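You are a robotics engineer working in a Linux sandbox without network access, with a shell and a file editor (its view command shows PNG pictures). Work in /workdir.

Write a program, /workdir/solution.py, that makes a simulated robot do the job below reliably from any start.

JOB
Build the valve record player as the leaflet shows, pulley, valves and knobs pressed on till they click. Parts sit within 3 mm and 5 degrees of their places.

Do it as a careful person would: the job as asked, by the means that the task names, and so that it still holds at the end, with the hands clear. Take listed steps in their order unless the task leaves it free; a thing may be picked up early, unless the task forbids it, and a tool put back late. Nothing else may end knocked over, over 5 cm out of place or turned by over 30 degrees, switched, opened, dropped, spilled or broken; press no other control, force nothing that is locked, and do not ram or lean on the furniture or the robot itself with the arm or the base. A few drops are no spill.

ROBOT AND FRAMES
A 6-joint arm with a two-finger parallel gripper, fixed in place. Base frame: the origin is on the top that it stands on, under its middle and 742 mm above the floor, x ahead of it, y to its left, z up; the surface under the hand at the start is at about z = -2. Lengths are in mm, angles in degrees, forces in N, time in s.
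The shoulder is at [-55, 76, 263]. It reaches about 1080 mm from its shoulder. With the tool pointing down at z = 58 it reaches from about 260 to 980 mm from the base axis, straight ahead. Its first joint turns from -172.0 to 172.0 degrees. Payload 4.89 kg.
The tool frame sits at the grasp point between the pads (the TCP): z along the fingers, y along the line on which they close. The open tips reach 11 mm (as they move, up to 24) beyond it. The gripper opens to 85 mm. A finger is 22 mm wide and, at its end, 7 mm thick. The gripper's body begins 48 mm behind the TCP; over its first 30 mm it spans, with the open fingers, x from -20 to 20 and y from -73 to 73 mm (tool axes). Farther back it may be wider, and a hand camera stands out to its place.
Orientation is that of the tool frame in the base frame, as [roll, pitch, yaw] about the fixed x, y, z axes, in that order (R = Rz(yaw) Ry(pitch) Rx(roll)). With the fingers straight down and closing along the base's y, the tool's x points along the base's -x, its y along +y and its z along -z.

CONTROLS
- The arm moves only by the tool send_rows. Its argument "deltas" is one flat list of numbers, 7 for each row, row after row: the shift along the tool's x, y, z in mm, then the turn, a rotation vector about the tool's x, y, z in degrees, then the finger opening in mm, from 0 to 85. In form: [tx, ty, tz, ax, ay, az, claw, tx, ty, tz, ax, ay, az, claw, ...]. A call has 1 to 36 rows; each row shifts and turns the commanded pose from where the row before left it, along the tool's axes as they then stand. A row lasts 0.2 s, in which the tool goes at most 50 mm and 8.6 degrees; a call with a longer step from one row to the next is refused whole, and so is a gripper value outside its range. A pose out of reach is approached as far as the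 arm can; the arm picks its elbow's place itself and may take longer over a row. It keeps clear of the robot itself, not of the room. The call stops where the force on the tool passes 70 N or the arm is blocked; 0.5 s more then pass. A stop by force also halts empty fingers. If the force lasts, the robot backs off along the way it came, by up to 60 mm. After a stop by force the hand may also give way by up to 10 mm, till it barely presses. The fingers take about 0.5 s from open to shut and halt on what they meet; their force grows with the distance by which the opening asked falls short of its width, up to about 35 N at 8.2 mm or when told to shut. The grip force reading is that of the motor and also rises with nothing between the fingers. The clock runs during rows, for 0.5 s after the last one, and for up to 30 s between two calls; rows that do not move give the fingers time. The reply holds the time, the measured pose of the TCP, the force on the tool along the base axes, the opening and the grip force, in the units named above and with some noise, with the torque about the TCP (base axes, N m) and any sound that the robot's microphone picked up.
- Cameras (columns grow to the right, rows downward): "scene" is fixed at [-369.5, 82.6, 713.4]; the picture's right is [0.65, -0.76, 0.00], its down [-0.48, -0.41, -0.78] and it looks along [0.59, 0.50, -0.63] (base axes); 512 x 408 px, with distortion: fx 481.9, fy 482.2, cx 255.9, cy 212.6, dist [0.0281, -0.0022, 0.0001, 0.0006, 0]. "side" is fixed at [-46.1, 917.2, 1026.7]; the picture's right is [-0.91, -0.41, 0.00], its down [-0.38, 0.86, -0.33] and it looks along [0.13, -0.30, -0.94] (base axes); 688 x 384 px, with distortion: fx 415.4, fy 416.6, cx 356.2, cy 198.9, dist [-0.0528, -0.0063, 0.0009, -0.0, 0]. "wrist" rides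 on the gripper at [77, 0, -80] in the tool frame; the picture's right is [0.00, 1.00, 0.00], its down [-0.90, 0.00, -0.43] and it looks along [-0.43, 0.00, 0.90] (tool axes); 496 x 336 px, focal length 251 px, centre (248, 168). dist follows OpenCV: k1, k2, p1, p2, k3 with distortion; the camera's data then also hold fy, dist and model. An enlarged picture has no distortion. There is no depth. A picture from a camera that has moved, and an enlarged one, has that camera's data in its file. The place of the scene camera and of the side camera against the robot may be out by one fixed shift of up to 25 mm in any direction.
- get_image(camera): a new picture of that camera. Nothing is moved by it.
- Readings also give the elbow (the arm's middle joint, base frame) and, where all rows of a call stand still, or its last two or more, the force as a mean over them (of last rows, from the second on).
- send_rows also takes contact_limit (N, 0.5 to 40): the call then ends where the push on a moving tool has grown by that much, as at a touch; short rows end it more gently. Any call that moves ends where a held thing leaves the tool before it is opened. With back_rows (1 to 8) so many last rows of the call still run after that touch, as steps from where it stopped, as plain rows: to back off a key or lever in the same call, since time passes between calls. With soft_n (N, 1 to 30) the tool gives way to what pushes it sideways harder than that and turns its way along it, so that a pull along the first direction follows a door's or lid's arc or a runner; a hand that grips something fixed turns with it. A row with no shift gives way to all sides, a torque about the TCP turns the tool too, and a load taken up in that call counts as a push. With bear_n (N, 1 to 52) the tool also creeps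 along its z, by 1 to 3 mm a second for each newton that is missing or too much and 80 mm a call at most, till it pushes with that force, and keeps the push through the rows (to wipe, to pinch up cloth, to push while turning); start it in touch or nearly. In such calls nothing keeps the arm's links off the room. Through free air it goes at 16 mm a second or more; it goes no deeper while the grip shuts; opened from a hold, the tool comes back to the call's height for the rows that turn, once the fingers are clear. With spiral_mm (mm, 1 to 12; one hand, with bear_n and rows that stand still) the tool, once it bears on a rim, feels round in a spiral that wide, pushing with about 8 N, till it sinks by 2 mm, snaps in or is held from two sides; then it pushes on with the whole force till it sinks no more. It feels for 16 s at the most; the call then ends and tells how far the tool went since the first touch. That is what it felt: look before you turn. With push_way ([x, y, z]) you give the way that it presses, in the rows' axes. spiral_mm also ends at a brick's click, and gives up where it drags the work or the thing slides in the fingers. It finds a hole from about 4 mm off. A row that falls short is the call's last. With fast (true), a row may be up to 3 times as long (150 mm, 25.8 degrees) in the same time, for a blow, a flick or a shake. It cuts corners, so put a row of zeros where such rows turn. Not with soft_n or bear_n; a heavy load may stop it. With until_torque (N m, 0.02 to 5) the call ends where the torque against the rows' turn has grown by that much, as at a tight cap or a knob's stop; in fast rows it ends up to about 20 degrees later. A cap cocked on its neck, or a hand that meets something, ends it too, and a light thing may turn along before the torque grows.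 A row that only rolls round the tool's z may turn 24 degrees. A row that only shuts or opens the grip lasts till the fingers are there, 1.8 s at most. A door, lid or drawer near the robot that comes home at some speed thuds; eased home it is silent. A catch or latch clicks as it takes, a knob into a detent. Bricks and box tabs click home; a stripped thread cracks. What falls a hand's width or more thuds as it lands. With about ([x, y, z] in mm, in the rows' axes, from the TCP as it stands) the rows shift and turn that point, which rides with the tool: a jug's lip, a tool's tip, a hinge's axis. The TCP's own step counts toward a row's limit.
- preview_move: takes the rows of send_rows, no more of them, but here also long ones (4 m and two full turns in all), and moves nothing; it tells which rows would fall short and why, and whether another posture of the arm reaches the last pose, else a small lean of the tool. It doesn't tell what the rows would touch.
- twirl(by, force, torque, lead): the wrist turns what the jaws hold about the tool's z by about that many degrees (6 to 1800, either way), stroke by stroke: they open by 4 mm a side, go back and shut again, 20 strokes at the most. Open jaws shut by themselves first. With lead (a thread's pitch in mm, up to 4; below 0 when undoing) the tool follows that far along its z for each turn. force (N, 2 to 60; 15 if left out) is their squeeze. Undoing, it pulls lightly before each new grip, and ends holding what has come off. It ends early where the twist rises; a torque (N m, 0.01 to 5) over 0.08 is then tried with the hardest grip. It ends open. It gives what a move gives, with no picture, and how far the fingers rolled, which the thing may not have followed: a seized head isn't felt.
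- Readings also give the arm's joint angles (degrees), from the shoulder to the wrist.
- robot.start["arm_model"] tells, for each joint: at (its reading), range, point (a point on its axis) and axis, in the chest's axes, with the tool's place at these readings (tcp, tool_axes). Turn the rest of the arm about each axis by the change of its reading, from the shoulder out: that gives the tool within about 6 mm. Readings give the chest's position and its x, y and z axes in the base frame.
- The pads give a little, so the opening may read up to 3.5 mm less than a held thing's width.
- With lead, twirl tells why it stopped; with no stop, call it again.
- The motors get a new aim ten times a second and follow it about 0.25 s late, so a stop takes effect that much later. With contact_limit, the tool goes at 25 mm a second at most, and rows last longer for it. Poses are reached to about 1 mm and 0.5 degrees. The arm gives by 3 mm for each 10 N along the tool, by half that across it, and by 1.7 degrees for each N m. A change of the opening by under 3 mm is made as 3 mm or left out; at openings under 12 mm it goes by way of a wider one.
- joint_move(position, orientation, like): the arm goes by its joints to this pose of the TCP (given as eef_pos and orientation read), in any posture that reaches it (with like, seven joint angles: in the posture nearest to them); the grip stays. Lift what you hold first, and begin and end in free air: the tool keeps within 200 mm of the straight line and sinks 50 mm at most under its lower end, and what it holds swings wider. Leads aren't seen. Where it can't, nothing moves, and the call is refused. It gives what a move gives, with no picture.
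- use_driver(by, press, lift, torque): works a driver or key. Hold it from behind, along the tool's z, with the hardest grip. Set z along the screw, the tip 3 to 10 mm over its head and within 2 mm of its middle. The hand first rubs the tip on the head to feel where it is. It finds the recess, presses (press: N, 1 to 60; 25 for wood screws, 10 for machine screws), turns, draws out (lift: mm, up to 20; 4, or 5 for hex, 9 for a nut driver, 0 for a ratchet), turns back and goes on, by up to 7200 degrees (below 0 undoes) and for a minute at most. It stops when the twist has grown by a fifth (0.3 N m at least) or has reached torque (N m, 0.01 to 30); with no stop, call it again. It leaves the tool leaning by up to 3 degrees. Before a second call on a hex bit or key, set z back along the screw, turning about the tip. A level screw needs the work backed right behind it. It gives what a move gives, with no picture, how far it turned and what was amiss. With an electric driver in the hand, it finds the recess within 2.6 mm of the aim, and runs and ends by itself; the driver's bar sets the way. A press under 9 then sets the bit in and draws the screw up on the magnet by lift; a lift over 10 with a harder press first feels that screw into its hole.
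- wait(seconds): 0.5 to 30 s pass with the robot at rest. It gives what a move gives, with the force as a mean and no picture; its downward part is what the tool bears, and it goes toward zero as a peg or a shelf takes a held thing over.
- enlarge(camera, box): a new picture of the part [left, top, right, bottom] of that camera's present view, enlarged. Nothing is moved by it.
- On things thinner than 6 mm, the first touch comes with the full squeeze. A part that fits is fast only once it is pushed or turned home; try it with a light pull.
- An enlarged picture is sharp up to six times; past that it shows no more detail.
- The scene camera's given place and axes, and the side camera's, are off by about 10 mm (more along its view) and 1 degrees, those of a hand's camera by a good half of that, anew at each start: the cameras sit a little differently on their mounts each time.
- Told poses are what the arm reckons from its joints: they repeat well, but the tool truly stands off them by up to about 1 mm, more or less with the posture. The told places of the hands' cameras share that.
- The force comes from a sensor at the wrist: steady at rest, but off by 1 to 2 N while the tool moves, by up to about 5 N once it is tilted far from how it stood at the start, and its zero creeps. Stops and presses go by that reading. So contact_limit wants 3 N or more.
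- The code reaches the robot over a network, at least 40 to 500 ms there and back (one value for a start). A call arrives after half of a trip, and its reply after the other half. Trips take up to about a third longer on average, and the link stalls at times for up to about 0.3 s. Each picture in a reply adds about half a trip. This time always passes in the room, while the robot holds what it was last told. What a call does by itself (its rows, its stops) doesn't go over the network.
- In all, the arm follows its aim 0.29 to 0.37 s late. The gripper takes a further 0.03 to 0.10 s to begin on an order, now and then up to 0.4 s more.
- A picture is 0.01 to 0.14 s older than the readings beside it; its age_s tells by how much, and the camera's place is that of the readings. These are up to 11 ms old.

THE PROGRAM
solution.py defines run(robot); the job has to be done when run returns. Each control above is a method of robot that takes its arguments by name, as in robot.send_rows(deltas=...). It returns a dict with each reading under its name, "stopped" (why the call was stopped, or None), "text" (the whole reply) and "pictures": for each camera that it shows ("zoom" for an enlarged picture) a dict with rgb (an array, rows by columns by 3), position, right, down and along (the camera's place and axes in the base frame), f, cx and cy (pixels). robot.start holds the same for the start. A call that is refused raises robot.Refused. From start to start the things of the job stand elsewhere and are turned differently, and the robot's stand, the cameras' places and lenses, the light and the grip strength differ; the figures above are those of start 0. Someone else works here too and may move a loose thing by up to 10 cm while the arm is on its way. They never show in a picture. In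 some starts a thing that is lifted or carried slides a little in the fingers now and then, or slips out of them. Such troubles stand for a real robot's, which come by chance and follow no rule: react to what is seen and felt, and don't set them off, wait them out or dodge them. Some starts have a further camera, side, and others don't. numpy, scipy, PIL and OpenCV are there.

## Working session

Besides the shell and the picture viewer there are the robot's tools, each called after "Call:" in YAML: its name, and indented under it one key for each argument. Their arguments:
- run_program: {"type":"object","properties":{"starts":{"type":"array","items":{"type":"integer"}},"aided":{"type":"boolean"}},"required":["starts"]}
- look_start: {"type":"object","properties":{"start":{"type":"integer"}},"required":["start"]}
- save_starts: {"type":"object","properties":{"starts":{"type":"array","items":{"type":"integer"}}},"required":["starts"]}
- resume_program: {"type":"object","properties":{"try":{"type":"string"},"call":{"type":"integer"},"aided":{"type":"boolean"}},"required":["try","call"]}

Start 0 reads:
time_s: 0.0
eef_pos: [248.4, 532.2, 317.7]
orientation: [-180.0, 0.0, 180.0]
wrist_force: [0.1, -0.1, 0.1]
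torque: [0.01, 0.02, -0.01]
opening: 85.1
gripper_force: 0.1
joint angles: [56.8, 10.3, 0.0, 97.7, 108.0, 90.0, 56.8]
elbow: [96.0, 67.0, 680.9]
chest position: [0.1, -0.0, 263.1]
chest axes: [[1.0, -0.0004, 0.0], [0.0004, 1.0, 0.0], [0.0, 0.0, 1.0]]
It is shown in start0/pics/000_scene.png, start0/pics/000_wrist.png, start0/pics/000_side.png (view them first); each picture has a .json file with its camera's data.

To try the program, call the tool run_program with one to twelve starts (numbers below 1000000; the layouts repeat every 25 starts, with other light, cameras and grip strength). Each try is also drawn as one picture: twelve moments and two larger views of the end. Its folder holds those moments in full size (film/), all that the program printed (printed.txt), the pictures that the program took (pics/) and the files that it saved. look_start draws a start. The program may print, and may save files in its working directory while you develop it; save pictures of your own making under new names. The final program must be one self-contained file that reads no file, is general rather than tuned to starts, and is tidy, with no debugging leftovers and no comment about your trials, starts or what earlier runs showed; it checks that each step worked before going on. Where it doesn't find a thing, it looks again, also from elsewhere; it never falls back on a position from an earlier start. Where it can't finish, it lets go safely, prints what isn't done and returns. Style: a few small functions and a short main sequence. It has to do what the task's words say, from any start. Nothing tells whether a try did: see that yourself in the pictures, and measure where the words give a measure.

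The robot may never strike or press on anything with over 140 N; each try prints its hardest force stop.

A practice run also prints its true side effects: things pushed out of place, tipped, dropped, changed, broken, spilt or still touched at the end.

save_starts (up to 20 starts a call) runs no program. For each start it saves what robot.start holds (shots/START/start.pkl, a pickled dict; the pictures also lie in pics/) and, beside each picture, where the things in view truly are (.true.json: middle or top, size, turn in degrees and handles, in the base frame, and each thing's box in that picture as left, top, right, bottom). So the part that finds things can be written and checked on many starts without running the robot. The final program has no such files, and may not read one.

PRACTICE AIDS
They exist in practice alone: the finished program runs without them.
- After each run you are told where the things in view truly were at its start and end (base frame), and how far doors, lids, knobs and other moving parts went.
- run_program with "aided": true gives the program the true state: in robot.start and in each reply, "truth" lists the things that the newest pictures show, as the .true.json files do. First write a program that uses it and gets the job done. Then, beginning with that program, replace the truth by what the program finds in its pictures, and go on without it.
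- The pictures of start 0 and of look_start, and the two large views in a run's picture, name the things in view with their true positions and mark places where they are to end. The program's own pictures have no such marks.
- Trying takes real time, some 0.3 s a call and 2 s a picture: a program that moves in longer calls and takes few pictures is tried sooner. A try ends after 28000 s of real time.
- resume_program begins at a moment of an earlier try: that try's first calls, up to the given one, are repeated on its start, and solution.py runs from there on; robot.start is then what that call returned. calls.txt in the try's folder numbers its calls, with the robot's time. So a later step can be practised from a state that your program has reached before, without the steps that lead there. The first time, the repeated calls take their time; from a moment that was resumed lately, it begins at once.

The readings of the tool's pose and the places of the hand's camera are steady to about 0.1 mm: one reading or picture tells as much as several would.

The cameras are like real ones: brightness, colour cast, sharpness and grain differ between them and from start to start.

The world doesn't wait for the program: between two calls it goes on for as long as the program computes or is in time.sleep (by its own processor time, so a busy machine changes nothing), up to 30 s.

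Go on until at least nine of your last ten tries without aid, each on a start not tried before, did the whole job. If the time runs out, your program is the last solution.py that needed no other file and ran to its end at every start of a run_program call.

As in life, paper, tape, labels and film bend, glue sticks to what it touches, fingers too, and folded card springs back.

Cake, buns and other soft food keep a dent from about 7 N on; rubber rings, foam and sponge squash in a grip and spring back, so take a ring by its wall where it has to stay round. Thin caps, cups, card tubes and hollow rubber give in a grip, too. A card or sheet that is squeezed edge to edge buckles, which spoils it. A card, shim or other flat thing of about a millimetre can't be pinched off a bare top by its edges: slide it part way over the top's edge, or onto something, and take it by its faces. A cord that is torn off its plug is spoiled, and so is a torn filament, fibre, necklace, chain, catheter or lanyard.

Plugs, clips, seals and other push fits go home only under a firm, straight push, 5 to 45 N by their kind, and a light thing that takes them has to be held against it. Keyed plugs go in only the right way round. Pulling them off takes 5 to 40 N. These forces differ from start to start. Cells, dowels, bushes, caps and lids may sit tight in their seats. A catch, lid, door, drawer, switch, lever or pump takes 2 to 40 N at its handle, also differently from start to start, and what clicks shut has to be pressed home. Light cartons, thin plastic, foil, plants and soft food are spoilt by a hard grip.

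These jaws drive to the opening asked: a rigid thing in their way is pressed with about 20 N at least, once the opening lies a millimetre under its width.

```bash
cd /workdir; ls -laR . | head -50; cat start0/pics/*.json; nproc; free -g
```

```text
.:
total 16
drwxr-xr-x  4 agent agent 4096 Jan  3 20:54 .
drwxr-xr-x 22 root  root  4096 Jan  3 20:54 ..
drwxr-xr-x  2 agent agent 4096 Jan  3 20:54 pics
drwxr-xr-x  3 agent agent 4096 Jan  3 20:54 start0

./pics:
total 8
drwxr-xr-x 2 agent agent 4096 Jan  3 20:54 .
drwxr-xr-x 4 agent agent 4096 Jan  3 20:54 ..

./start0:
total 12
drwxr-xr-x 3 agent agent 4096 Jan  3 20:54 .
drwxr-xr-x 4 agent agent 4096 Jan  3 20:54 ..
drwxr-xr-x 2 agent agent 4096 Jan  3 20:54 pics

./start0/pics:
total 1064
drwxr-xr-x 2 agent agent   4096 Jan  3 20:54 .
drwxr-xr-x 3 agent agent   4096 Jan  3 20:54 ..
-rw-r--r-- 1 agent agent    270 Jan  1  1970 000_scene.json
-rw-r--r-- 1 agent agent 334149 Jan  1  1970 000_scene.png
-rw-r--r-- 1 agent agent    273 Jan  1  1970 000_side.json
-rw-r--r-- 1 agent agent 462033 Jan  1  1970 000_side.png
-rw-r--r-- 1 agent agent    192 Jan  1  1970 000_wrist.json
-rw-r--r-- 1 agent agent 266658 Jan  1  1970 000_wrist.png
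{"position": [-369.5, 82.6, 713.4], "right": [0.648, -0.7616, 0.0], "down": [-0.478, -0.4066, -0.7786], "along": [0.593, 0.5045, -0.6275], "f": 481.9, "cx": 255.9, "cy": 212.6, "fy": 482.2, "dist": [0.0281, -0.0022, 0.0001, 0.0006, 0], "model": "radial", "age_s": 0.025}{"position": [-46.1, 917.2, 1026.7], "right": [-0.9136, -0.4067, 0.0], "down": [-0.3839, 0.8624, -0.3299], "along": [0.1341, -0.3014, -0.944], "f": 415.4, "cx": 356.2, "cy": 198.9, "fy": 416.6, "dist": [-0.0528, -0.0063, 0.0009, -0.0, 0], "model": "radial", "age_s": 0.036}{"position": [172.3, 532.2, 396.9], "right": [-0.0002, 1.0, 0.001], "down": [0.9034, -0.0003, 0.4288], "along": [0.4288, 0.0011, -0.9034], "f": 250.6, "cx": 248.0, "cy": 168.0, "age_s": 0.051}2
               total        used        free      shared  buff/cache   available
Mem:               3           0           3           0           0           3
Swap:              0           0           0
```

View /workdir/start0/pics/000_scene.png

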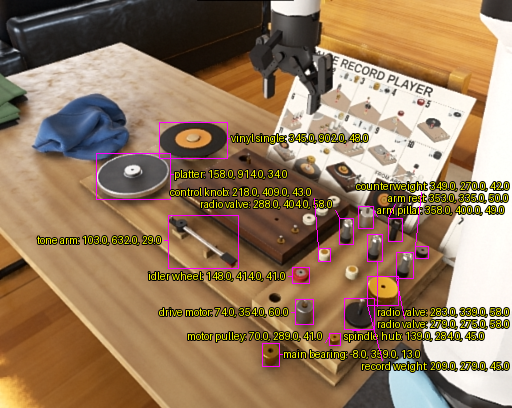

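View /workdir/start0/pics/000_wrist.png

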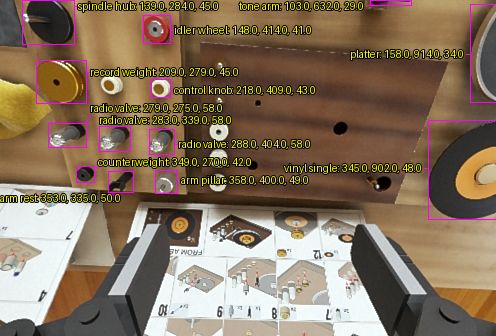

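View /workdir/start0/pics/000_side.png

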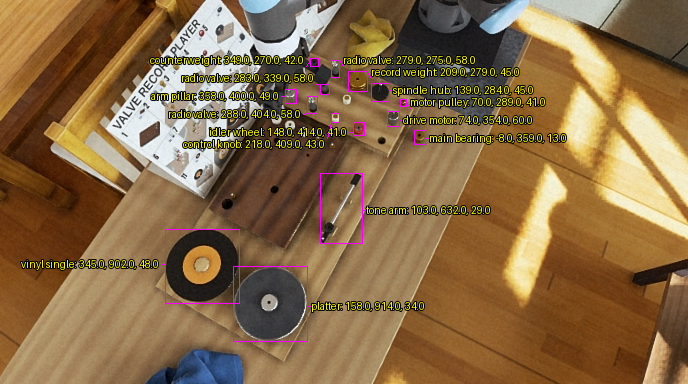

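Call:
save_starts:
  starts: [0,1,2,3,4,5,6,7,8,9,10,11]

```text
shots/0: start.pkl, pics/000_scene.true.json, pics/000_wrist.true.json, pics/000_side.true.json
shots/1: start.pkl, pics/000_scene.true.json, pics/000_wrist.true.json, pics/000_side.true.json
shots/2: start.pkl, pics/000_scene.true.json, pics/000_wrist.true.json, pics/000_side.true.json
shots/3: start.pkl, pics/000_scene.true.json, pics/000_wrist.true.json, pics/000_side.true.json
shots/4: start.pkl, pics/000_scene.true.json, pics/000_wrist.true.json, pics/000_side.true.json
shots/5: start.pkl, pics/000_scene.true.json, pics/000_wrist.true.json, pics/000_side.true.json
shots/6: start.pkl, pics/000_scene.true.json, pics/000_wrist.true.json, pics/000_side.true.json
shots/7: start.pkl, pics/000_scene.true.json, pics/000_wrist.true.json, pics/000_side.true.json
shots/8: start.pkl, pics/000_scene.true.json, pics/000_wrist.true.json, pics/000_side.true.json
shots/9: start.pkl, pics/000_scene.true.json, pics/000_wrist.true.json, pics/000_side.true.json
shots/10: start.pkl, pics/000_scene.true.json, pics/000_wrist.true.json, pics/000_side.true.json
shots/11: start.pkl, pics/000_scene.true.json, pics/000_wrist.true.json, pics/000_side.true.json
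```

Call:
look_start:
  start: 1

```text
time_s: 0.0
eef_pos: [521.3, -92.9, 344.0]
orientation: [-180.0, -0.1, 180.0]
wrist_force: [-0.5, 0.1, 0.1]
torque: [0.0, -0.07, 0.0]
opening: 85.2
gripper_force: 0.1
joint angles: [-27.9, -3.7, 0.0, 108.6, 104.9, 90.0, -27.9]
elbow: [38.8, 18.9, 686.9]
chest position: [-0.0, -0.0, 263.0]
chest axes: [[1.0, 0.0, 0.0], [0.0, 1.0, 0.0], [0.0, 0.0, 1.0]]
pictures: runs/002_start1/pics/000_scene.png, runs/002_start1/pics/000_wrist.png, runs/002_start1/pics/000_side.png
```

```bash
cd /workdir; cat shots/0/pics/000_scene.true.json; echo; python3 -c "
import pickle
d=pickle.load(open('shots/0/start.pkl','rb'))
for k,v in d.items():
    if k=='pictures':
        for c,p in v.items(): print(c,{a:(b if a!='rgb' else b.shape) for a,b in p.items()})
    else: print(k,v)
"; python3 -V; pip list 2>/dev/null
```

```text
{"time_s": 0.0, "things": [{"name": "main bearing", "centre": [-8.0, 359.0, 13.0], "size": [28.0, 28.0, 30.0], "yaw": 18.0, "tilt": 0, "foot_top_z": [-2.0, 28.0], "box": [262, 343, 279, 366]}, {"name": "spindle hub", "centre": [139.0, 284.0, 45.0], "size": [50.0, 50.0, 71.0], "yaw": -94.0, "tilt": 0, "foot_top_z": [9.0, 80.0], "box": [344, 298, 374, 329]}, {"name": "drive motor", "centre": [74.0, 354.0, 60.0], "size": [28.0, 28.0, 49.0], "yaw": -94.0, "tilt": 0, "foot_top_z": [35.0, 84.0], "box": [295, 299, 313, 324]}, {"name": "vinyl single", "centre": [345.0, 902.0, 48.0], "size": [175.0, 175.0, 2.0], "yaw": -94.0, "tilt": 0, "foot_top_z": [47.0, 49.0], "box": [159, 122, 227, 158]}, {"name": "idler wheel", "centre": [148.0, 414.0, 41.0], "size": [30.0, 30.0, 12.0], "yaw": -94.0, "tilt": 0, "foot_top_z": [35.0, 47.0], "box": [292, 267, 309, 283]}, {"name": "arm pillar", "centre": [358.0, 400.0, 49.0], "size": [26.0, 26.0, 67.0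], "yaw": -94.0, "tilt": 0, "foot_top_z": [15.0, 82.0], "box": [358, 206, 373, 228]}, {"name": "platter", "centre": [158.0, 914.0, 34.0], "size": [170.0, 170.0, 21.0], "yaw": -94.0, "tilt": 0, "foot_top_z": [23.0, 44.0], "box": [96, 153, 170, 199]}, {"name": "record weight", "centre": [209.0, 279.0, 45.0], "size": [52.0, 52.0, 20.0], "yaw": -94.0, "tilt": 0, "foot_top_z": [35.0, 55.0], "box": [367, 276, 398, 305]}, {"name": "tone arm", "centre": [103.0, 632.0, 29.0], "size": [24.0, 200.0, 19.0], "yaw": -4.0, "tilt": 0, "foot_top_z": [19.0, 38.0], "box": [168, 215, 238, 268]}, {"name": "arm rest", "centre": [353.0, 335.0, 50.0], "size": [18.0, 14.0, 65.0], "yaw": -94.0, "tilt": 0, "foot_top_z": [17.0, 82.0], "box": [388, 218, 402, 241]}, {"name": "counterweight", "centre": [349.0, 270.0, 42.0], "size": [22.0, 22.0, 13.0], "yaw": -94.0, "tilt": 0, "foot_top_z": [35.0, 48.0], "box": [415, 246, 428, 258]}, {"name": "motor pulley", "centre": [70.0, 289.0, 41.0], "size": [16.0, 16.0, 12.0], "yaw": -94.0, "tilt": 0, "foot_top_z": [35.0, 47.0], "box": [329, 333, 340, 345]}, {"name": "radio valve", "centre": [288.0, 404.0, 58.0], "size": [22.0, 22.0, 62.0], "yaw": -94.0, "tilt": 0, "foot_top_z": [27.0, 89.0], "box": [339, 218, 353, 244]}, {"name": "radio valve", "centre": [283.0, 339.0, 58.0], "size": [22.0, 22.0, 62.0], "yaw": -94.0, "tilt": 0, "foot_top_z": [27.0, 89.0], "box": [367, 234, 382, 261]}, {"name": "radio valve", "centre": [279.0, 275.0, 58.0], "size": [22.0, 22.0, 62.0], "yaw": -94.0, "tilt": 0, "foot_top_z": [27.0, 89.0], "box": [396, 252, 413, 278]}, {"name": "control knob", "centre": [218.0, 409.0, 43.0], "size": [22.0, 22.0, 16.0], "yaw": -94.0, "tilt": 0, "foot_top_z": [35.0, 51.0], "box": [318, 248, 330, 261]}]}
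stopped None
text time_s: 0.0
eef_pos: [248.4, 532.2, 317.7]
orientation: [-180.0, 0.0, 180.0]
wrist_force: [0.1, -0.1, 0.1]
torque: [0.01, 0.02, -0.01]
opening: 85.1
gripper_force: 0.1
joint angles: [56.8, 10.3, 0.0, 97.7, 108.0, 90.0, 56.8]
elbow: [96.0, 67.0, 680.9]
chest position: [0.1, -0.0, 263.1]
chest axes: [[1.0, -0.0004, 0.0], [0.0004, 1.0, 0.0], [0.0, 0.0, 1.0]]
time_s 0.0
eef_pos [248.4, 532.2, 317.7]
orientation [-180.0, 0.0, 180.0]
wrist_force [0.1, -0.1, 0.1]
torque [0.01, 0.02, -0.01]
opening 85.1
gripper_force 0.1
joint angles [56.8, 10.3, 0.0, 97.7, 108.0, 90.0, 56.8]
elbow [96.0, 67.0, 680.9]
chest position [0.1, -0.0, 263.1]
chest axes [[1.0, -0.0004, 0.0], [0.0004, 1.0, 0.0], [0.0, 0.0, 1.0]]
scene {'position': array([-369.5,   82.6,  713.4]), 'right': array([ 0.648 , -0.7616,  0.    ]), 'down': array([-0.478 , -0.4066, -0.7786]), 'along': array([ 0.593 ,  0.5045, -0.6275]), 'f': 481.9, 'cx': 255.9, 'cy': 212.6, 'fy': 482.2, 'dist': array([ 0.0281, -0.0022,  0.0001,  0.0006,  0.    ]), 'model': 'radial', 'age_s': 0.025, 'rgb': (408, 512, 3)}
wrist {'position': array([172.3, 532.2, 396.9]), 'right': array([-2.e-04,  1.e+00,  1.e-03]), 'down': array([ 9.034e-01, -3.000e-04,  4.288e-01]), 'along': array([ 0.4288,  0.0011, -0.9034]), 'f': 250.6, 'cx': 248.0, 'cy': 168.0, 'age_s': 0.051, 'rgb': (336, 496, 3)}
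side {'position': array([ -46.1,  917.2, 1026.7]), 'right': array([-0.9136, -0.4067,  0.    ]), 'down': array([-0.3839,  0.8624, -0.3299]), 'along': array([ 0.1341, -0.3014, -0.944 ]), 'f': 415.4, 'cx': 356.2, 'cy': 198.9, 'fy': 416.6, 'dist': array([-0.0528, -0.0063,  0.0009, -0.    ,  0.    ]), 'model': 'radial', 'age_s': 0.036, 'rgb': (384, 688, 3)}
arm_model {'at': [56.8, 10.3, 0.0, 97.75, 108.03, 89.97, 56.83], 'range': [[-170.0, 170.0], [-95.0, 112.0], [0.0, 0.0], [2.0, 164.0], [-66.0, 273.0], [-170.0, 170.0], [-175.0, 175.0]], 'point': [[60.0, 0.0, 0.0], [-55.5, 75.6, 0.0], [-55.5, 75.6, 0.0], [95.7, 67.4, 418.2], [299.8, 379.3, 296.7], [193.5, 448.8, 296.7], [248.2, 532.5, 196.7]], 'axis': [[0.0, 0.0, 1.0], [-0.8368, 0.5475, 0.0], [0.0, 0.0, 0.0], [-0.8368, 0.5475, 0.0], [0.8368, -0.5475, 0.0], [-0.5475, -0.8368, 0.0004], [-0.0006, -0.0001, -1.0]], 'slides': [False, False, False, False, False, False, False], 'tcp': [248.1, 532.5, 54.7], 'tool_axes': [[-1.0, 0.0005, 0.0006], [0.0005, 1.0, -0.0001], [-0.0006, -0.0001, -1.0]]}
Python 3.13.15
```

View /workdir/runs/002_start1/pics/000_scene.png

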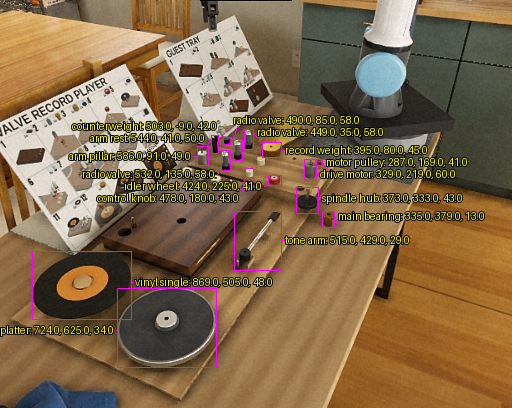

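View /workdir/runs/002_start1/pics/000_wrist.png

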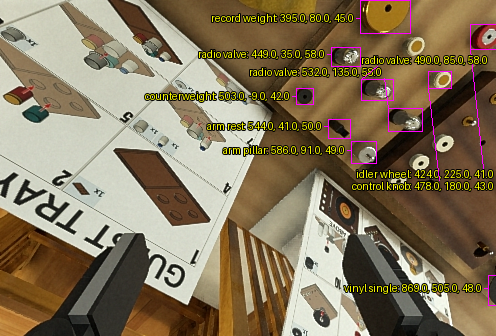

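Call:
save_starts:
  starts: [12,13,14,15,16,17,18,19,20,21,22,23,24]

```text
shots/12: start.pkl, pics/000_scene.true.json, pics/000_wrist.true.json, pics/000_side.true.json
shots/13: start.pkl, pics/000_scene.true.json, pics/000_wrist.true.json, pics/000_side.true.json
shots/14: start.pkl, pics/000_scene.true.json, pics/000_wrist.true.json, pics/000_side.true.json
shots/15: start.pkl, pics/000_scene.true.json, pics/000_wrist.true.json, pics/000_side.true.json
shots/16: start.pkl, pics/000_scene.true.json, pics/000_wrist.true.json, pics/000_side.true.json
shots/17: start.pkl, pics/000_scene.true.json, pics/000_wrist.true.json, pics/000_side.true.json
shots/18: start.pkl, pics/000_scene.true.json, pics/000_wrist.true.json, pics/000_side.true.json
shots/19: start.pkl, pics/000_scene.true.json, pics/000_wrist.true.json, pics/000_side.true.json
shots/20: start.pkl, pics/000_scene.true.json, pics/000_wrist.true.json, pics/000_side.true.json
shots/21: start.pkl, pics/000_scene.true.json, pics/000_wrist.true.json, pics/000_side.true.json
shots/22: start.pkl, pics/000_scene.true.json, pics/000_wrist.true.json, pics/000_side.true.json
shots/23: start.pkl, pics/000_scene.true.json, pics/000_wrist.true.json, pics/000_side.true.json
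shots/24: start.pkl, pics/000_scene.true.json, pics/000_wrist.true.json, pics/000_side.true.json
```

```bash
cd /workdir; cat > mont.py <<'E'
import pickle,sys,numpy as np,cv2
def mont(ims,cols,out,labels=None):
    h=max(i.shape[0] for i in ims);w=max(i.shape[1] for i in ims)
    rows=(len(ims)+cols-1)//cols
    M=np.zeros((rows*h,cols*w,3),np.uint8)
    for k,i in enumerate(ims):
        i=i.copy()
        if labels: cv2.putText(i,str(labels[k]),(4,18),0,0.6,(255,0,255),2)
        M[k//cols*h:k//cols*h+i.shape[0],k%cols*w:k%cols*w+i.shape[1]]=i
    cv2.imwrite(out,M[...,::-1])
if __name__=='__main__':
    cam=sys.argv[1]; S=list(map(int,sys.argv[3:]))
    D=[pickle.load(open(f'shots/{s}/start.pkl','rb')) for s in S]
    mont([d['pictures'][cam]['rgb'] for d in D],3,sys.argv[2],S)
E
mkdir -p v; python3 mont.py scene v/a.png 0 1 2 3 4 5 6 7 8 9 10 11;  python3 mont.py wrist v/b.png 0 1 2 3 4 5 6 7 8 9 10 11
```

```text
(no output)
```

View /workdir/v/a.png

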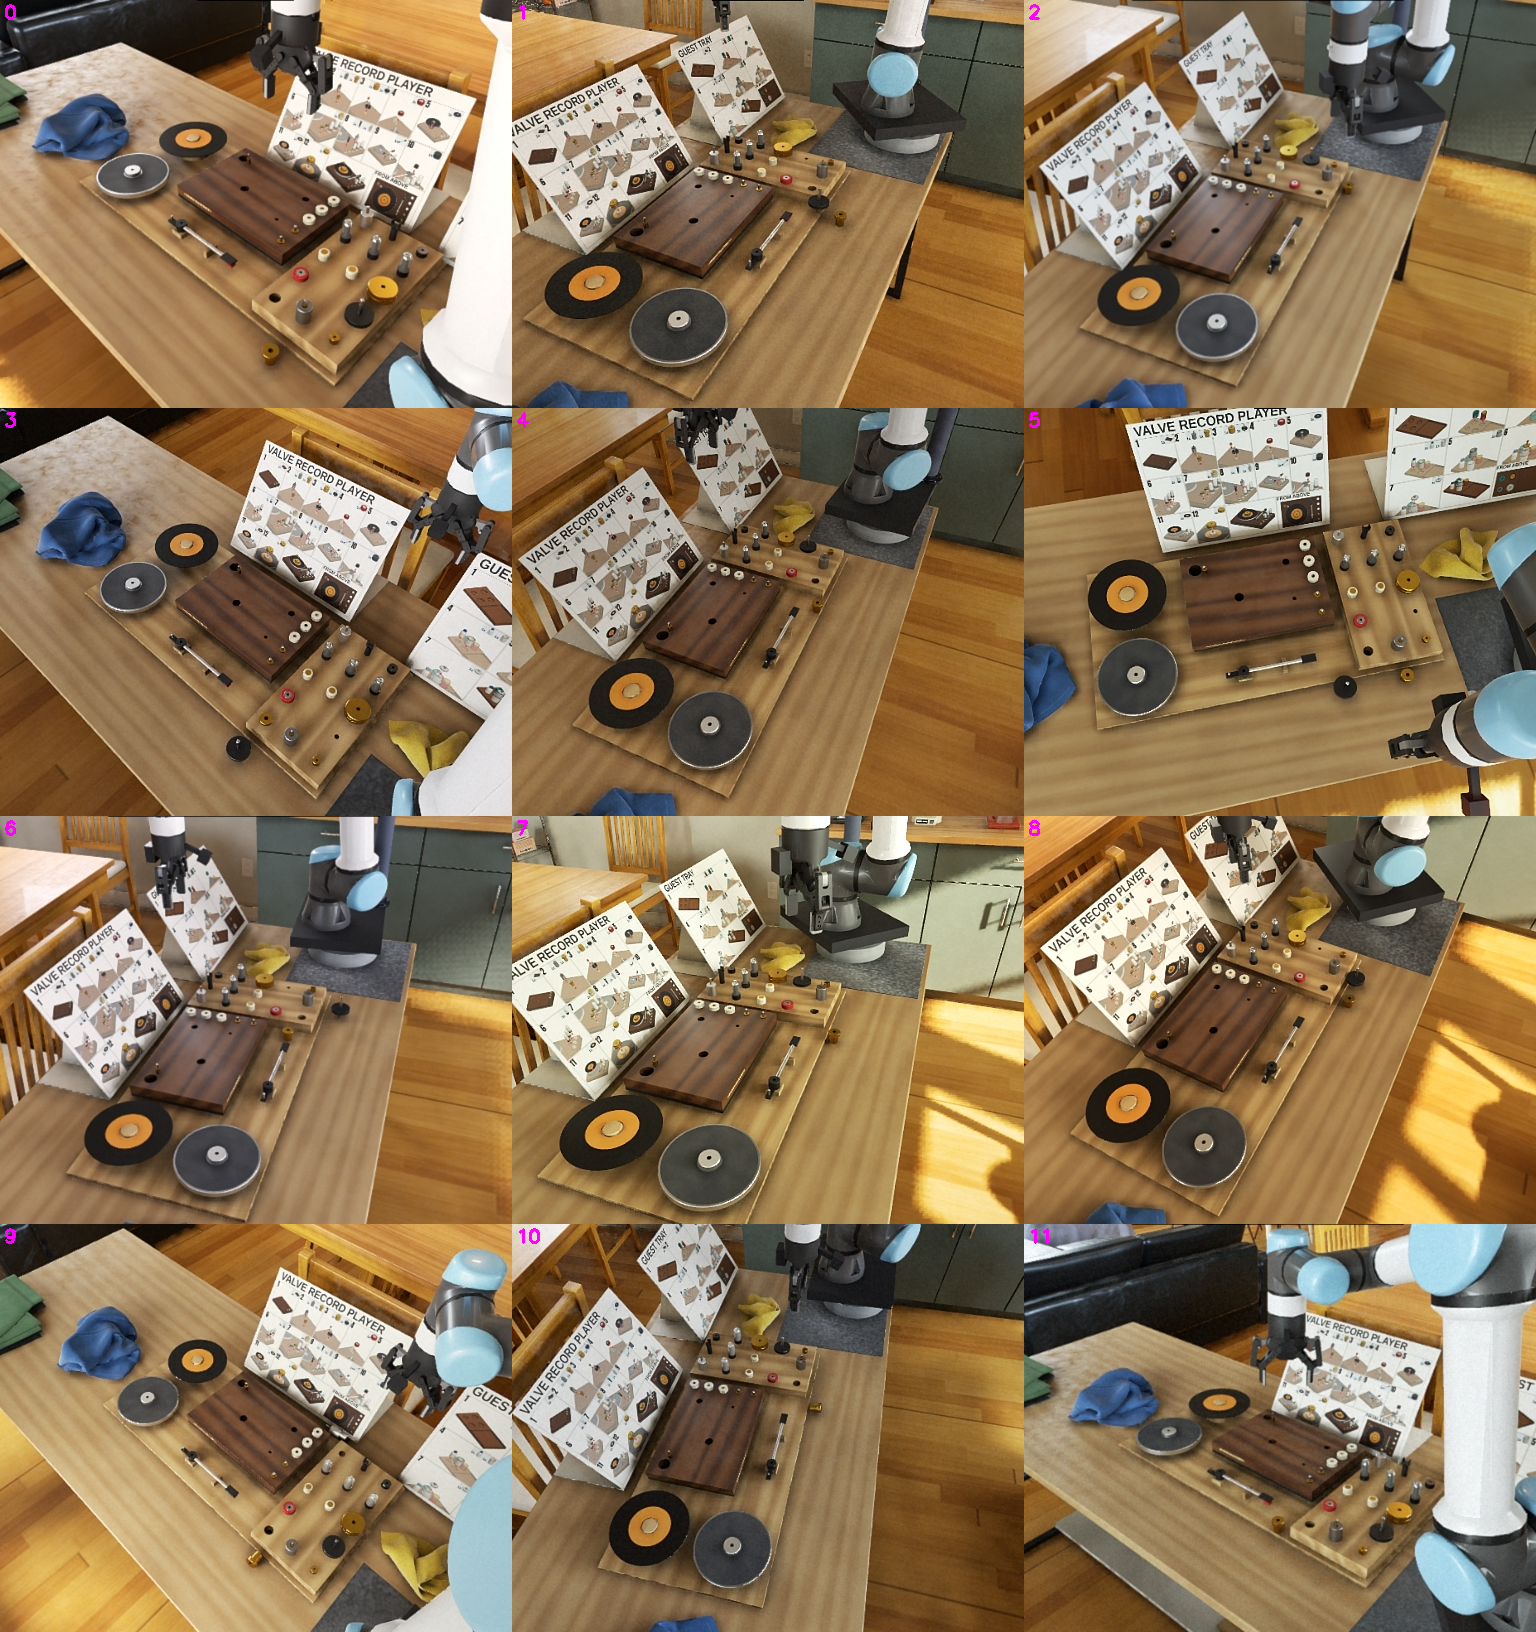

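View /workdir/v/b.png

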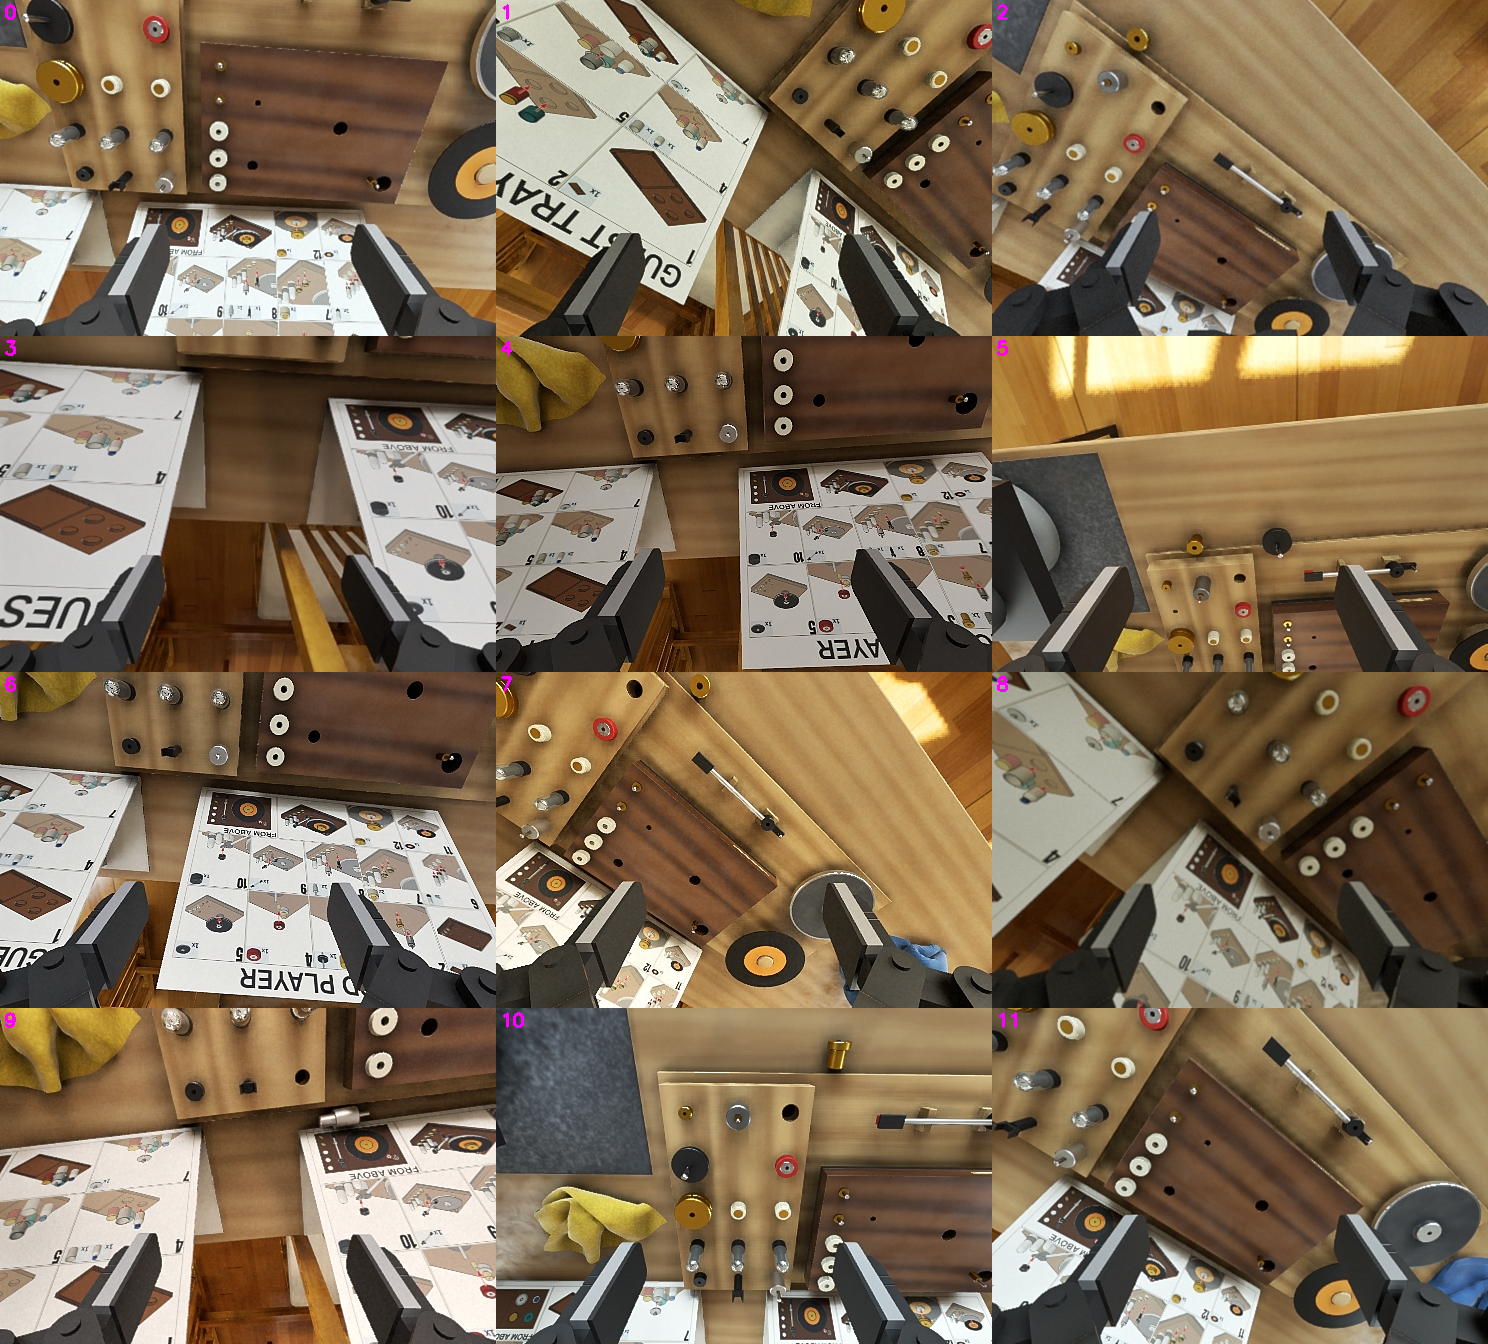

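```bash
cd /workdir; python3 mont.py scene v/a.png 12 13 14 15 16 17 18 19 20 21 22 23 24; cat > tr.py <<'E'
import json,glob,numpy as np,pickle
def truth(s):
    T={}
    for f in glob.glob(f'shots/{s}/pics/*.true.json'):
        for t in json.load(open(f))['things']:
            T[(t['name'],tuple(t['centre']))]=t
    return list(T.values())
if __name__=='__main__':
  for s in range(25):
    T=truth(s)
    d=pickle.load(open(f'shots/{s}/start.pkl','rb'))
    pl=[t for t in T if t['name']=='platter'][0]; vi=[t for t in T if t['name']=='vinyl single'][0]
    a=np.radians(pl['yaw']);R=np.array([[np.cos(a),-np.sin(a)],[np.sin(a),np.cos(a)]])
    o=np.array(pl['centre'][:2])
    print('==',s,'yaw',pl['yaw'],'platter',pl['centre'],'base in kit',np.round(R.T@-o),'eef',d['eef_pos'],list(d['pictures']),len(T), 'f',d['pictures']['wrist']['f'])
    out=[]
    for t in sorted(T,key=lambda t:t['name']):
        p=R.T@(np.array(t['centre'][:2])-o)
        if s==0 or s==1 or t['yaw']!=pl['yaw'] and t['name']!='tone arm' or t['tilt']:
            print('   ',t['name'],np.round(p),t['centre'][2],t['size'],t['yaw']-pl['yaw'],t['tilt'],t['foot_top_z'],{k:v for k,v in t.items() if k not in('name','centre','size','yaw','tilt','foot_top_z','box')})
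E
python3 tr.py
```

```text
== 0 yaw -94.0 platter [158.0, 914.0, 34.0] base in kit [923. -94.] eef [248.4, 532.2, 317.7] ['scene', 'wrist', 'side'] 16 f 250.6
    arm pillar [499. 235.] 49.0 [26.0, 26.0, 67.0] 0.0 0 [15.0, 82.0] {}
    arm rest [564. 235.] 50.0 [18.0, 14.0, 65.0] 0.0 0 [17.0, 82.0] {}
    control knob [500.  95.] 43.0 [22.0, 22.0, 16.0] 0.0 0 [35.0, 51.0] {}
    counterweight [629. 235.] 42.0 [22.0, 22.0, 13.0] 0.0 0 [35.0, 48.0] {}
    drive motor [564. -45.] 60.0 [28.0, 28.0, 49.0] 0.0 0 [35.0, 84.0] {}
    idler wheel [499.  25.] 41.0 [30.0, 30.0, 12.0] 0.0 0 [35.0, 47.0] {}
    main bearing [ 565. -127.] 13.0 [28.0, 28.0, 30.0] 112.0 0 [-2.0, 28.0] {}
    motor pulley [630. -44.] 41.0 [16.0, 16.0, 12.0] 0.0 0 [35.0, 47.0] {}
    platter [0. 0.] 34.0 [170.0, 170.0, 21.0] 0.0 0 [23.0, 44.0] {}
    radio valve [500. 165.] 58.0 [22.0, 22.0, 62.0] 0.0 0 [27.0, 89.0] {}
    radio valve [565. 165.] 58.0 [22.0, 22.0, 62.0] 0.0 0 [27.0, 89.0] {}
    radio valve [629. 165.] 58.0 [22.0, 22.0, 62.0] 0.0 0 [27.0, 89.0] {}
    record weight [630.  95.] 45.0 [52.0, 52.0, 20.0] 0.0 0 [35.0, 55.0] {}
    spindle hub [630.  25.] 45.0 [50.0, 50.0, 71.0] 0.0 0 [9.0, 80.0] {}
    tone arm [285. -35.] 29.0 [24.0, 200.0, 19.0] 90.0 0 [19.0, 38.0] {}
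    vinyl single [ -1. 187.] 48.0 [175.0, 175.0, 2.0] 0.0 0 [47.0, 49.0] {}
== 1 yaw -130.0 platter [724.0, 625.0, 34.0] base in kit [ 944. -153.] eef [521.3, -92.9, 344.0] ['scene', 'wrist', 'side'] 16 f 250.6
    arm pillar [498. 238.] 49.0 [26.0, 26.0, 67.0] 0.0 0 [15.0, 82.0] {}
    arm rest [563. 237.] 50.0 [18.0, 14.0, 65.0] 0.0 0 [17.0, 82.0] {}
    control knob [499.  98.] 43.0 [22.0, 22.0, 16.0] 0.0 0 [35.0, 51.0] {}
    counterweight [628. 238.] 42.0 [22.0, 22.0, 13.0] 0.0 0 [35.0, 48.0] {}
    drive motor [565. -42.] 60.0 [28.0, 28.0, 49.0] 0.0 0 [35.0, 84.0] {}
    idler wheel [499.  27.] 41.0 [30.0, 30.0, 12.0] 0.0 0 [35.0, 47.0] {}
    main bearing [ 438. -140.] 13.0 [28.0, 28.0, 30.0] 213.0 0 [-2.0, 28.0] {}
    motor pulley [630. -42.] 41.0 [16.0, 16.0, 12.0] 0.0 0 [35.0, 47.0] {}
    platter [0. 0.] 34.0 [170.0, 170.0, 21.0] 0.0 0 [23.0, 44.0] {}
    radio valve [499. 168.] 58.0 [22.0, 22.0, 62.0] 0.0 0 [27.0, 89.0] {}
    radio valve [564. 168.] 58.0 [22.0, 22.0, 62.0] 0.0 0 [27.0, 89.0] {}
    radio valve [629. 169.] 58.0 [22.0, 22.0, 62.0] 0.0 0 [27.0, 89.0] {}
    record weight [629.  98.] 45.0 [52.0, 52.0, 20.0] 0.0 0 [35.0, 55.0] {}
    spindle hub [449. -81.] 43.0 [50.0, 50.0, 71.0] 277.0 0 [7.0, 78.0] {}
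    tone arm [284. -34.] 29.0 [24.0, 200.0, 19.0] 90.0 0 [19.0, 38.0] {}
    vinyl single [ -1. 188.] 48.0 [175.0, 175.0, 2.0] 0.0 0 [47.0, 49.0] {}
== 2 yaw -129.0 platter [697.0, 670.0, 34.0] base in kit [ 959. -120.] eef [347.8, 434.7, 322.5] ['scene', 'wrist', 'side'] 16 f 250.6
    main bearing [ 572. -107.] 13.0 [28.0, 28.0, 30.0] 182.0 0 [-2.0, 28.0] {}
== 3 yaw -93.0 platter [126.0, 953.0, 34.0] base in kit [958. -76.] eef [470.2, 360.7, 279.1] ['scene', 'wrist', 'side'] 16 f 250.6
    spindle hub [ 498. -126.] 34.0 [50.0, 50.0, 71.0] 124.0 0 [-2.0, 69.0] {}
== 4 yaw -86.0 platter [75.0, 898.0, 34.0] base in kit [ 891. -137.] eef [350.6, 446.5, 356.5] ['scene', 'wrist', 'side'] 16 f 250.6
    main bearing [420. -81.] 22.0 [28.0, 28.0, 30.0] 122.0 0 [7.0, 37.0] {}
== 5 yaw -85.0 platter [85.0, 935.0, 34.0] base in kit [ 924. -166.] eef [-154.2, 433.0, 313.5] ['scene', 'wrist', 'side'] 16 f 250.6
    main bearing [ 571. -116.] 13.0 [28.0, 28.0, 30.0] -50.0 0 [-2.0, 28.0] {}
    spindle hub [ 431. -115.] 34.0 [50.0, 50.0, 71.0] -10.0 0 [-2.0, 69.0] {}
== 6 yaw -95.0 platter [147.0, 939.0, 34.0] base in kit [948. -65.] eef [372.1, 459.4, 348.7] ['scene', 'wrist', 'side'] 16 f 250.6
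    main bearing [435. -23.] 22.0 [28.0, 28.0, 30.0] -76.0 0 [7.0, 37.0] {}
    spindle hub [ 577. -129.] 34.0 [50.0, 50.0, 71.0] 269.0 0 [-2.0, 69.0] {}
== 7 yaw -134.0 platter [696.0, 662.0, 34.0] base in kit [960. -41.] eef [431.6, 480.7, 348.6] ['scene', 'wrist', 'side'] 16 f 250.6
    main bearing [ 440. -109.] 13.0 [28.0, 28.0, 30.0] 104.0 0 [-2.0, 28.0] {}
== 8 yaw -137.0 platter [722.0, 610.0, 34.0] base in kit [944. -46.] eef [468.3, 61.5, 269.1] ['scene', 'wrist', 'side'] 16 f 250.6
    main bearing [ 503. -113.] 13.0 [28.0, 28.0, 30.0] 44.0 0 [-2.0, 28.0] {}
    spindle hub [ 574. -102.] 34.0 [50.0, 50.0, 71.0] 151.0 0 [-2.0, 69.0] {}
== 9 yaw -83.0 platter [32.0, 933.0, 34.0] base in kit [ 922. -145.] eef [380.0, 404.1, 280.2] ['scene', 'wrist', 'side'] 16 f 250.6
    arm pillar [441. 294.] 11.0 [26.0, 26.0, 67.0] 94.0 90 [-5.0, 26.0] {}
    main bearing [ 516. -111.] 10.0 [28.0, 28.0, 30.0] 184.0 80 [-10.0, 30.0] {}
== 10 yaw -91.0 platter [173.0, 969.0, 34.0] base in kit [ 972. -156.] eef [139.5, 409.3, 277.8] ['scene', 'wrist', 'side'] 16 f 250.6
    main bearing [ 445. -110.] 10.0 [28.0, 28.0, 30.0] 147.0 80 [-10.0, 30.0] {}
== 11 yaw -130.0 platter [684.0, 685.0, 34.0] base in kit [964. -84.] eef [495.9, 380.5, 288.9] ['scene', 'wrist', 'side'] 16 f 250.6
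    main bearing [443. -79.] 22.0 [28.0, 28.0, 30.0] 195.0 0 [7.0, 37.0] {}
== 12 yaw -84.0 platter [37.0, 933.0, 34.0] base in kit [ 924. -134.] eef [-164.4, 433.9, 302.8] ['scene', 'wrist', 'side'] 16 f 250.6
    main bearing [436. -84.] 22.0 [28.0, 28.0, 30.0] -57.0 0 [7.0, 37.0] {}
    spindle hub [418.   4.] 32.0 [50.0, 50.0, 71.0] 168.0 50 [-13.0, 77.0] {}
== 13 yaw -138.0 platter [810.0, 516.0, 34.0] base in kit [ 947. -159.] eef [248.0, 450.9, 358.0] ['scene', 'wrist', 'side'] 16 f 250.6
    main bearing [ 449. -108.] 10.0 [28.0, 28.0, 30.0] -12.0 80 [-12.0, 32.0] {}
    spindle hub [419. -25.] 43.0 [50.0, 50.0, 71.0] 101.0 0 [7.0, 78.0] {}
== 14 yaw -86.0 platter [90.0, 934.0, 34.0] base in kit [ 925. -155.] eef [-29.7, 488.9, 267.6] ['scene', 'wrist', 'side'] 16 f 250.6
    main bearing [ 541. -105.] 13.0 [28.0, 28.0, 30.0] -91.0 0 [-2.0, 28.0] {}
== 15 yaw -94.0 platter [161.0, 870.0, 34.0] base in kit [ 879. -100.] eef [382.3, 220.8, 292.8] ['scene', 'wrist', 'side'] 16 f 250.6
    main bearing [430. -34.] 22.0 [28.0, 28.0, 30.0] 27.0 0 [7.0, 37.0] {}
    spindle hub [ 459. -107.] 34.0 [50.0, 50.0, 71.0] 103.0 0 [-2.0, 69.0] {}
== 16 yaw -97.0 platter [199.0, 916.0, 34.0] base in kit [933. -86.] eef [-170.3, 604.9, 332.3] ['scene', 'wrist', 'side'] 16 f 250.6
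    main bearing [ 419. -100.] 13.0 [28.0, 28.0, 30.0] 124.0 0 [-2.0, 28.0] {}
    spindle hub [ 491. -120.] 23.0 [50.0, 50.0, 71.0] 129.0 49 [-26.0, 72.0] {}
== 17 yaw -83.0 platter [57.0, 932.0, 34.0] base in kit [ 918. -170.] eef [273.0, 470.6, 341.9] ['scene', 'wrist', 'side'] 16 f 250.6
    arm pillar [432. 292.] 11.0 [26.0, 26.0, 67.0] -87.0 90 [-5.0, 26.0] {}
    main bearing [ 543. -108.] 13.0 [28.0, 28.0, 30.0] 216.0 0 [-2.0, 28.0] {}
== 18 yaw -91.0 platter [139.0, 913.0, 34.0] base in kit [ 915. -123.] eef [420.0, 281.8, 288.4] ['scene', 'wrist', 'side'] 16 f 250.6
    main bearing [ 403. -109.] 13.0 [28.0, 28.0, 30.0] -49.0 0 [-2.0, 28.0] {}
    spindle hub [428. -29.] 43.0 [50.0, 50.0, 71.0] -12.0 0 [7.0, 78.0] {}
== 19 yaw -139.0 platter [818.0, 492.0, 34.0] base in kit [ 940. -165.] eef [464.7, 112.5, 306.7] ['scene', 'wrist', 'side'] 16 f 250.6
    main bearing [ 480. -111.] 10.0 [28.0, 28.0, 30.0] 174.0 79 [-8.0, 29.0] {}
== 20 yaw -133.0 platter [700.0, 634.0, 34.0] base in kit [941. -80.] eef [140.5, 458.9, 363.8] ['scene', 'wrist', 'side'] 16 f 250.6
    arm pillar [463. 272.] 41.0 [26.0, 26.0, 67.0] -4.0 0 [7.0, 74.0] {}
    main bearing [ 404. -135.] 13.0 [28.0, 28.0, 30.0] 248.0 0 [-2.0, 28.0] {}
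    spindle hub [ 555. -122.] 34.0 [50.0, 50.0, 71.0] 159.0 0 [-2.0, 69.0] {}
== 21 yaw -84.0 platter [55.0, 954.0, 34.0] base in kit [ 943. -154.] eef [260.0, 410.4, 370.7] ['scene', 'wrist', 'side'] 16 f 250.6
    arm pillar [408. 298.] 11.0 [26.0, 26.0, 67.0] 90.0 90 [-5.0, 26.0] {}
    main bearing [ 400. -111.] 13.0 [28.0, 28.0, 30.0] -2.0 0 [-2.0, 28.0] {}
    spindle hub [426.  -5.] 32.0 [50.0, 50.0, 71.0] 191.0 50 [-13.0, 77.0] {}
== 22 yaw -94.0 platter [185.0, 906.0, 34.0] base in kit [ 917. -121.] eef [188.4, 457.5, 268.5] ['scene', 'wrist', 'side'] 16 f 250.6
    main bearing [449. -63.] 22.0 [28.0, 28.0, 30.0] -11.0 0 [7.0, 37.0] {}
== 23 yaw -139.0 platter [832.0, 478.0, 34.0] base in kit [ 942. -185.] eef [384.9, 205.1, 343.5] ['scene', 'wrist', 'side'] 16 f 250.6
    main bearing [ 511. -104.] 13.0 [28.0, 28.0, 30.0] 48.0 0 [-2.0, 28.0] {}
== 24 yaw -91.0 platter [158.0, 925.0, 34.0] base in kit [ 928. -142.] eef [226.0, 456.3, 354.8] ['scene', 'wrist', 'side'] 16 f 250.6
    main bearing [406.  -7.] 22.0 [28.0, 28.0, 30.0] 270.0 0 [7.0, 37.0] {}
```

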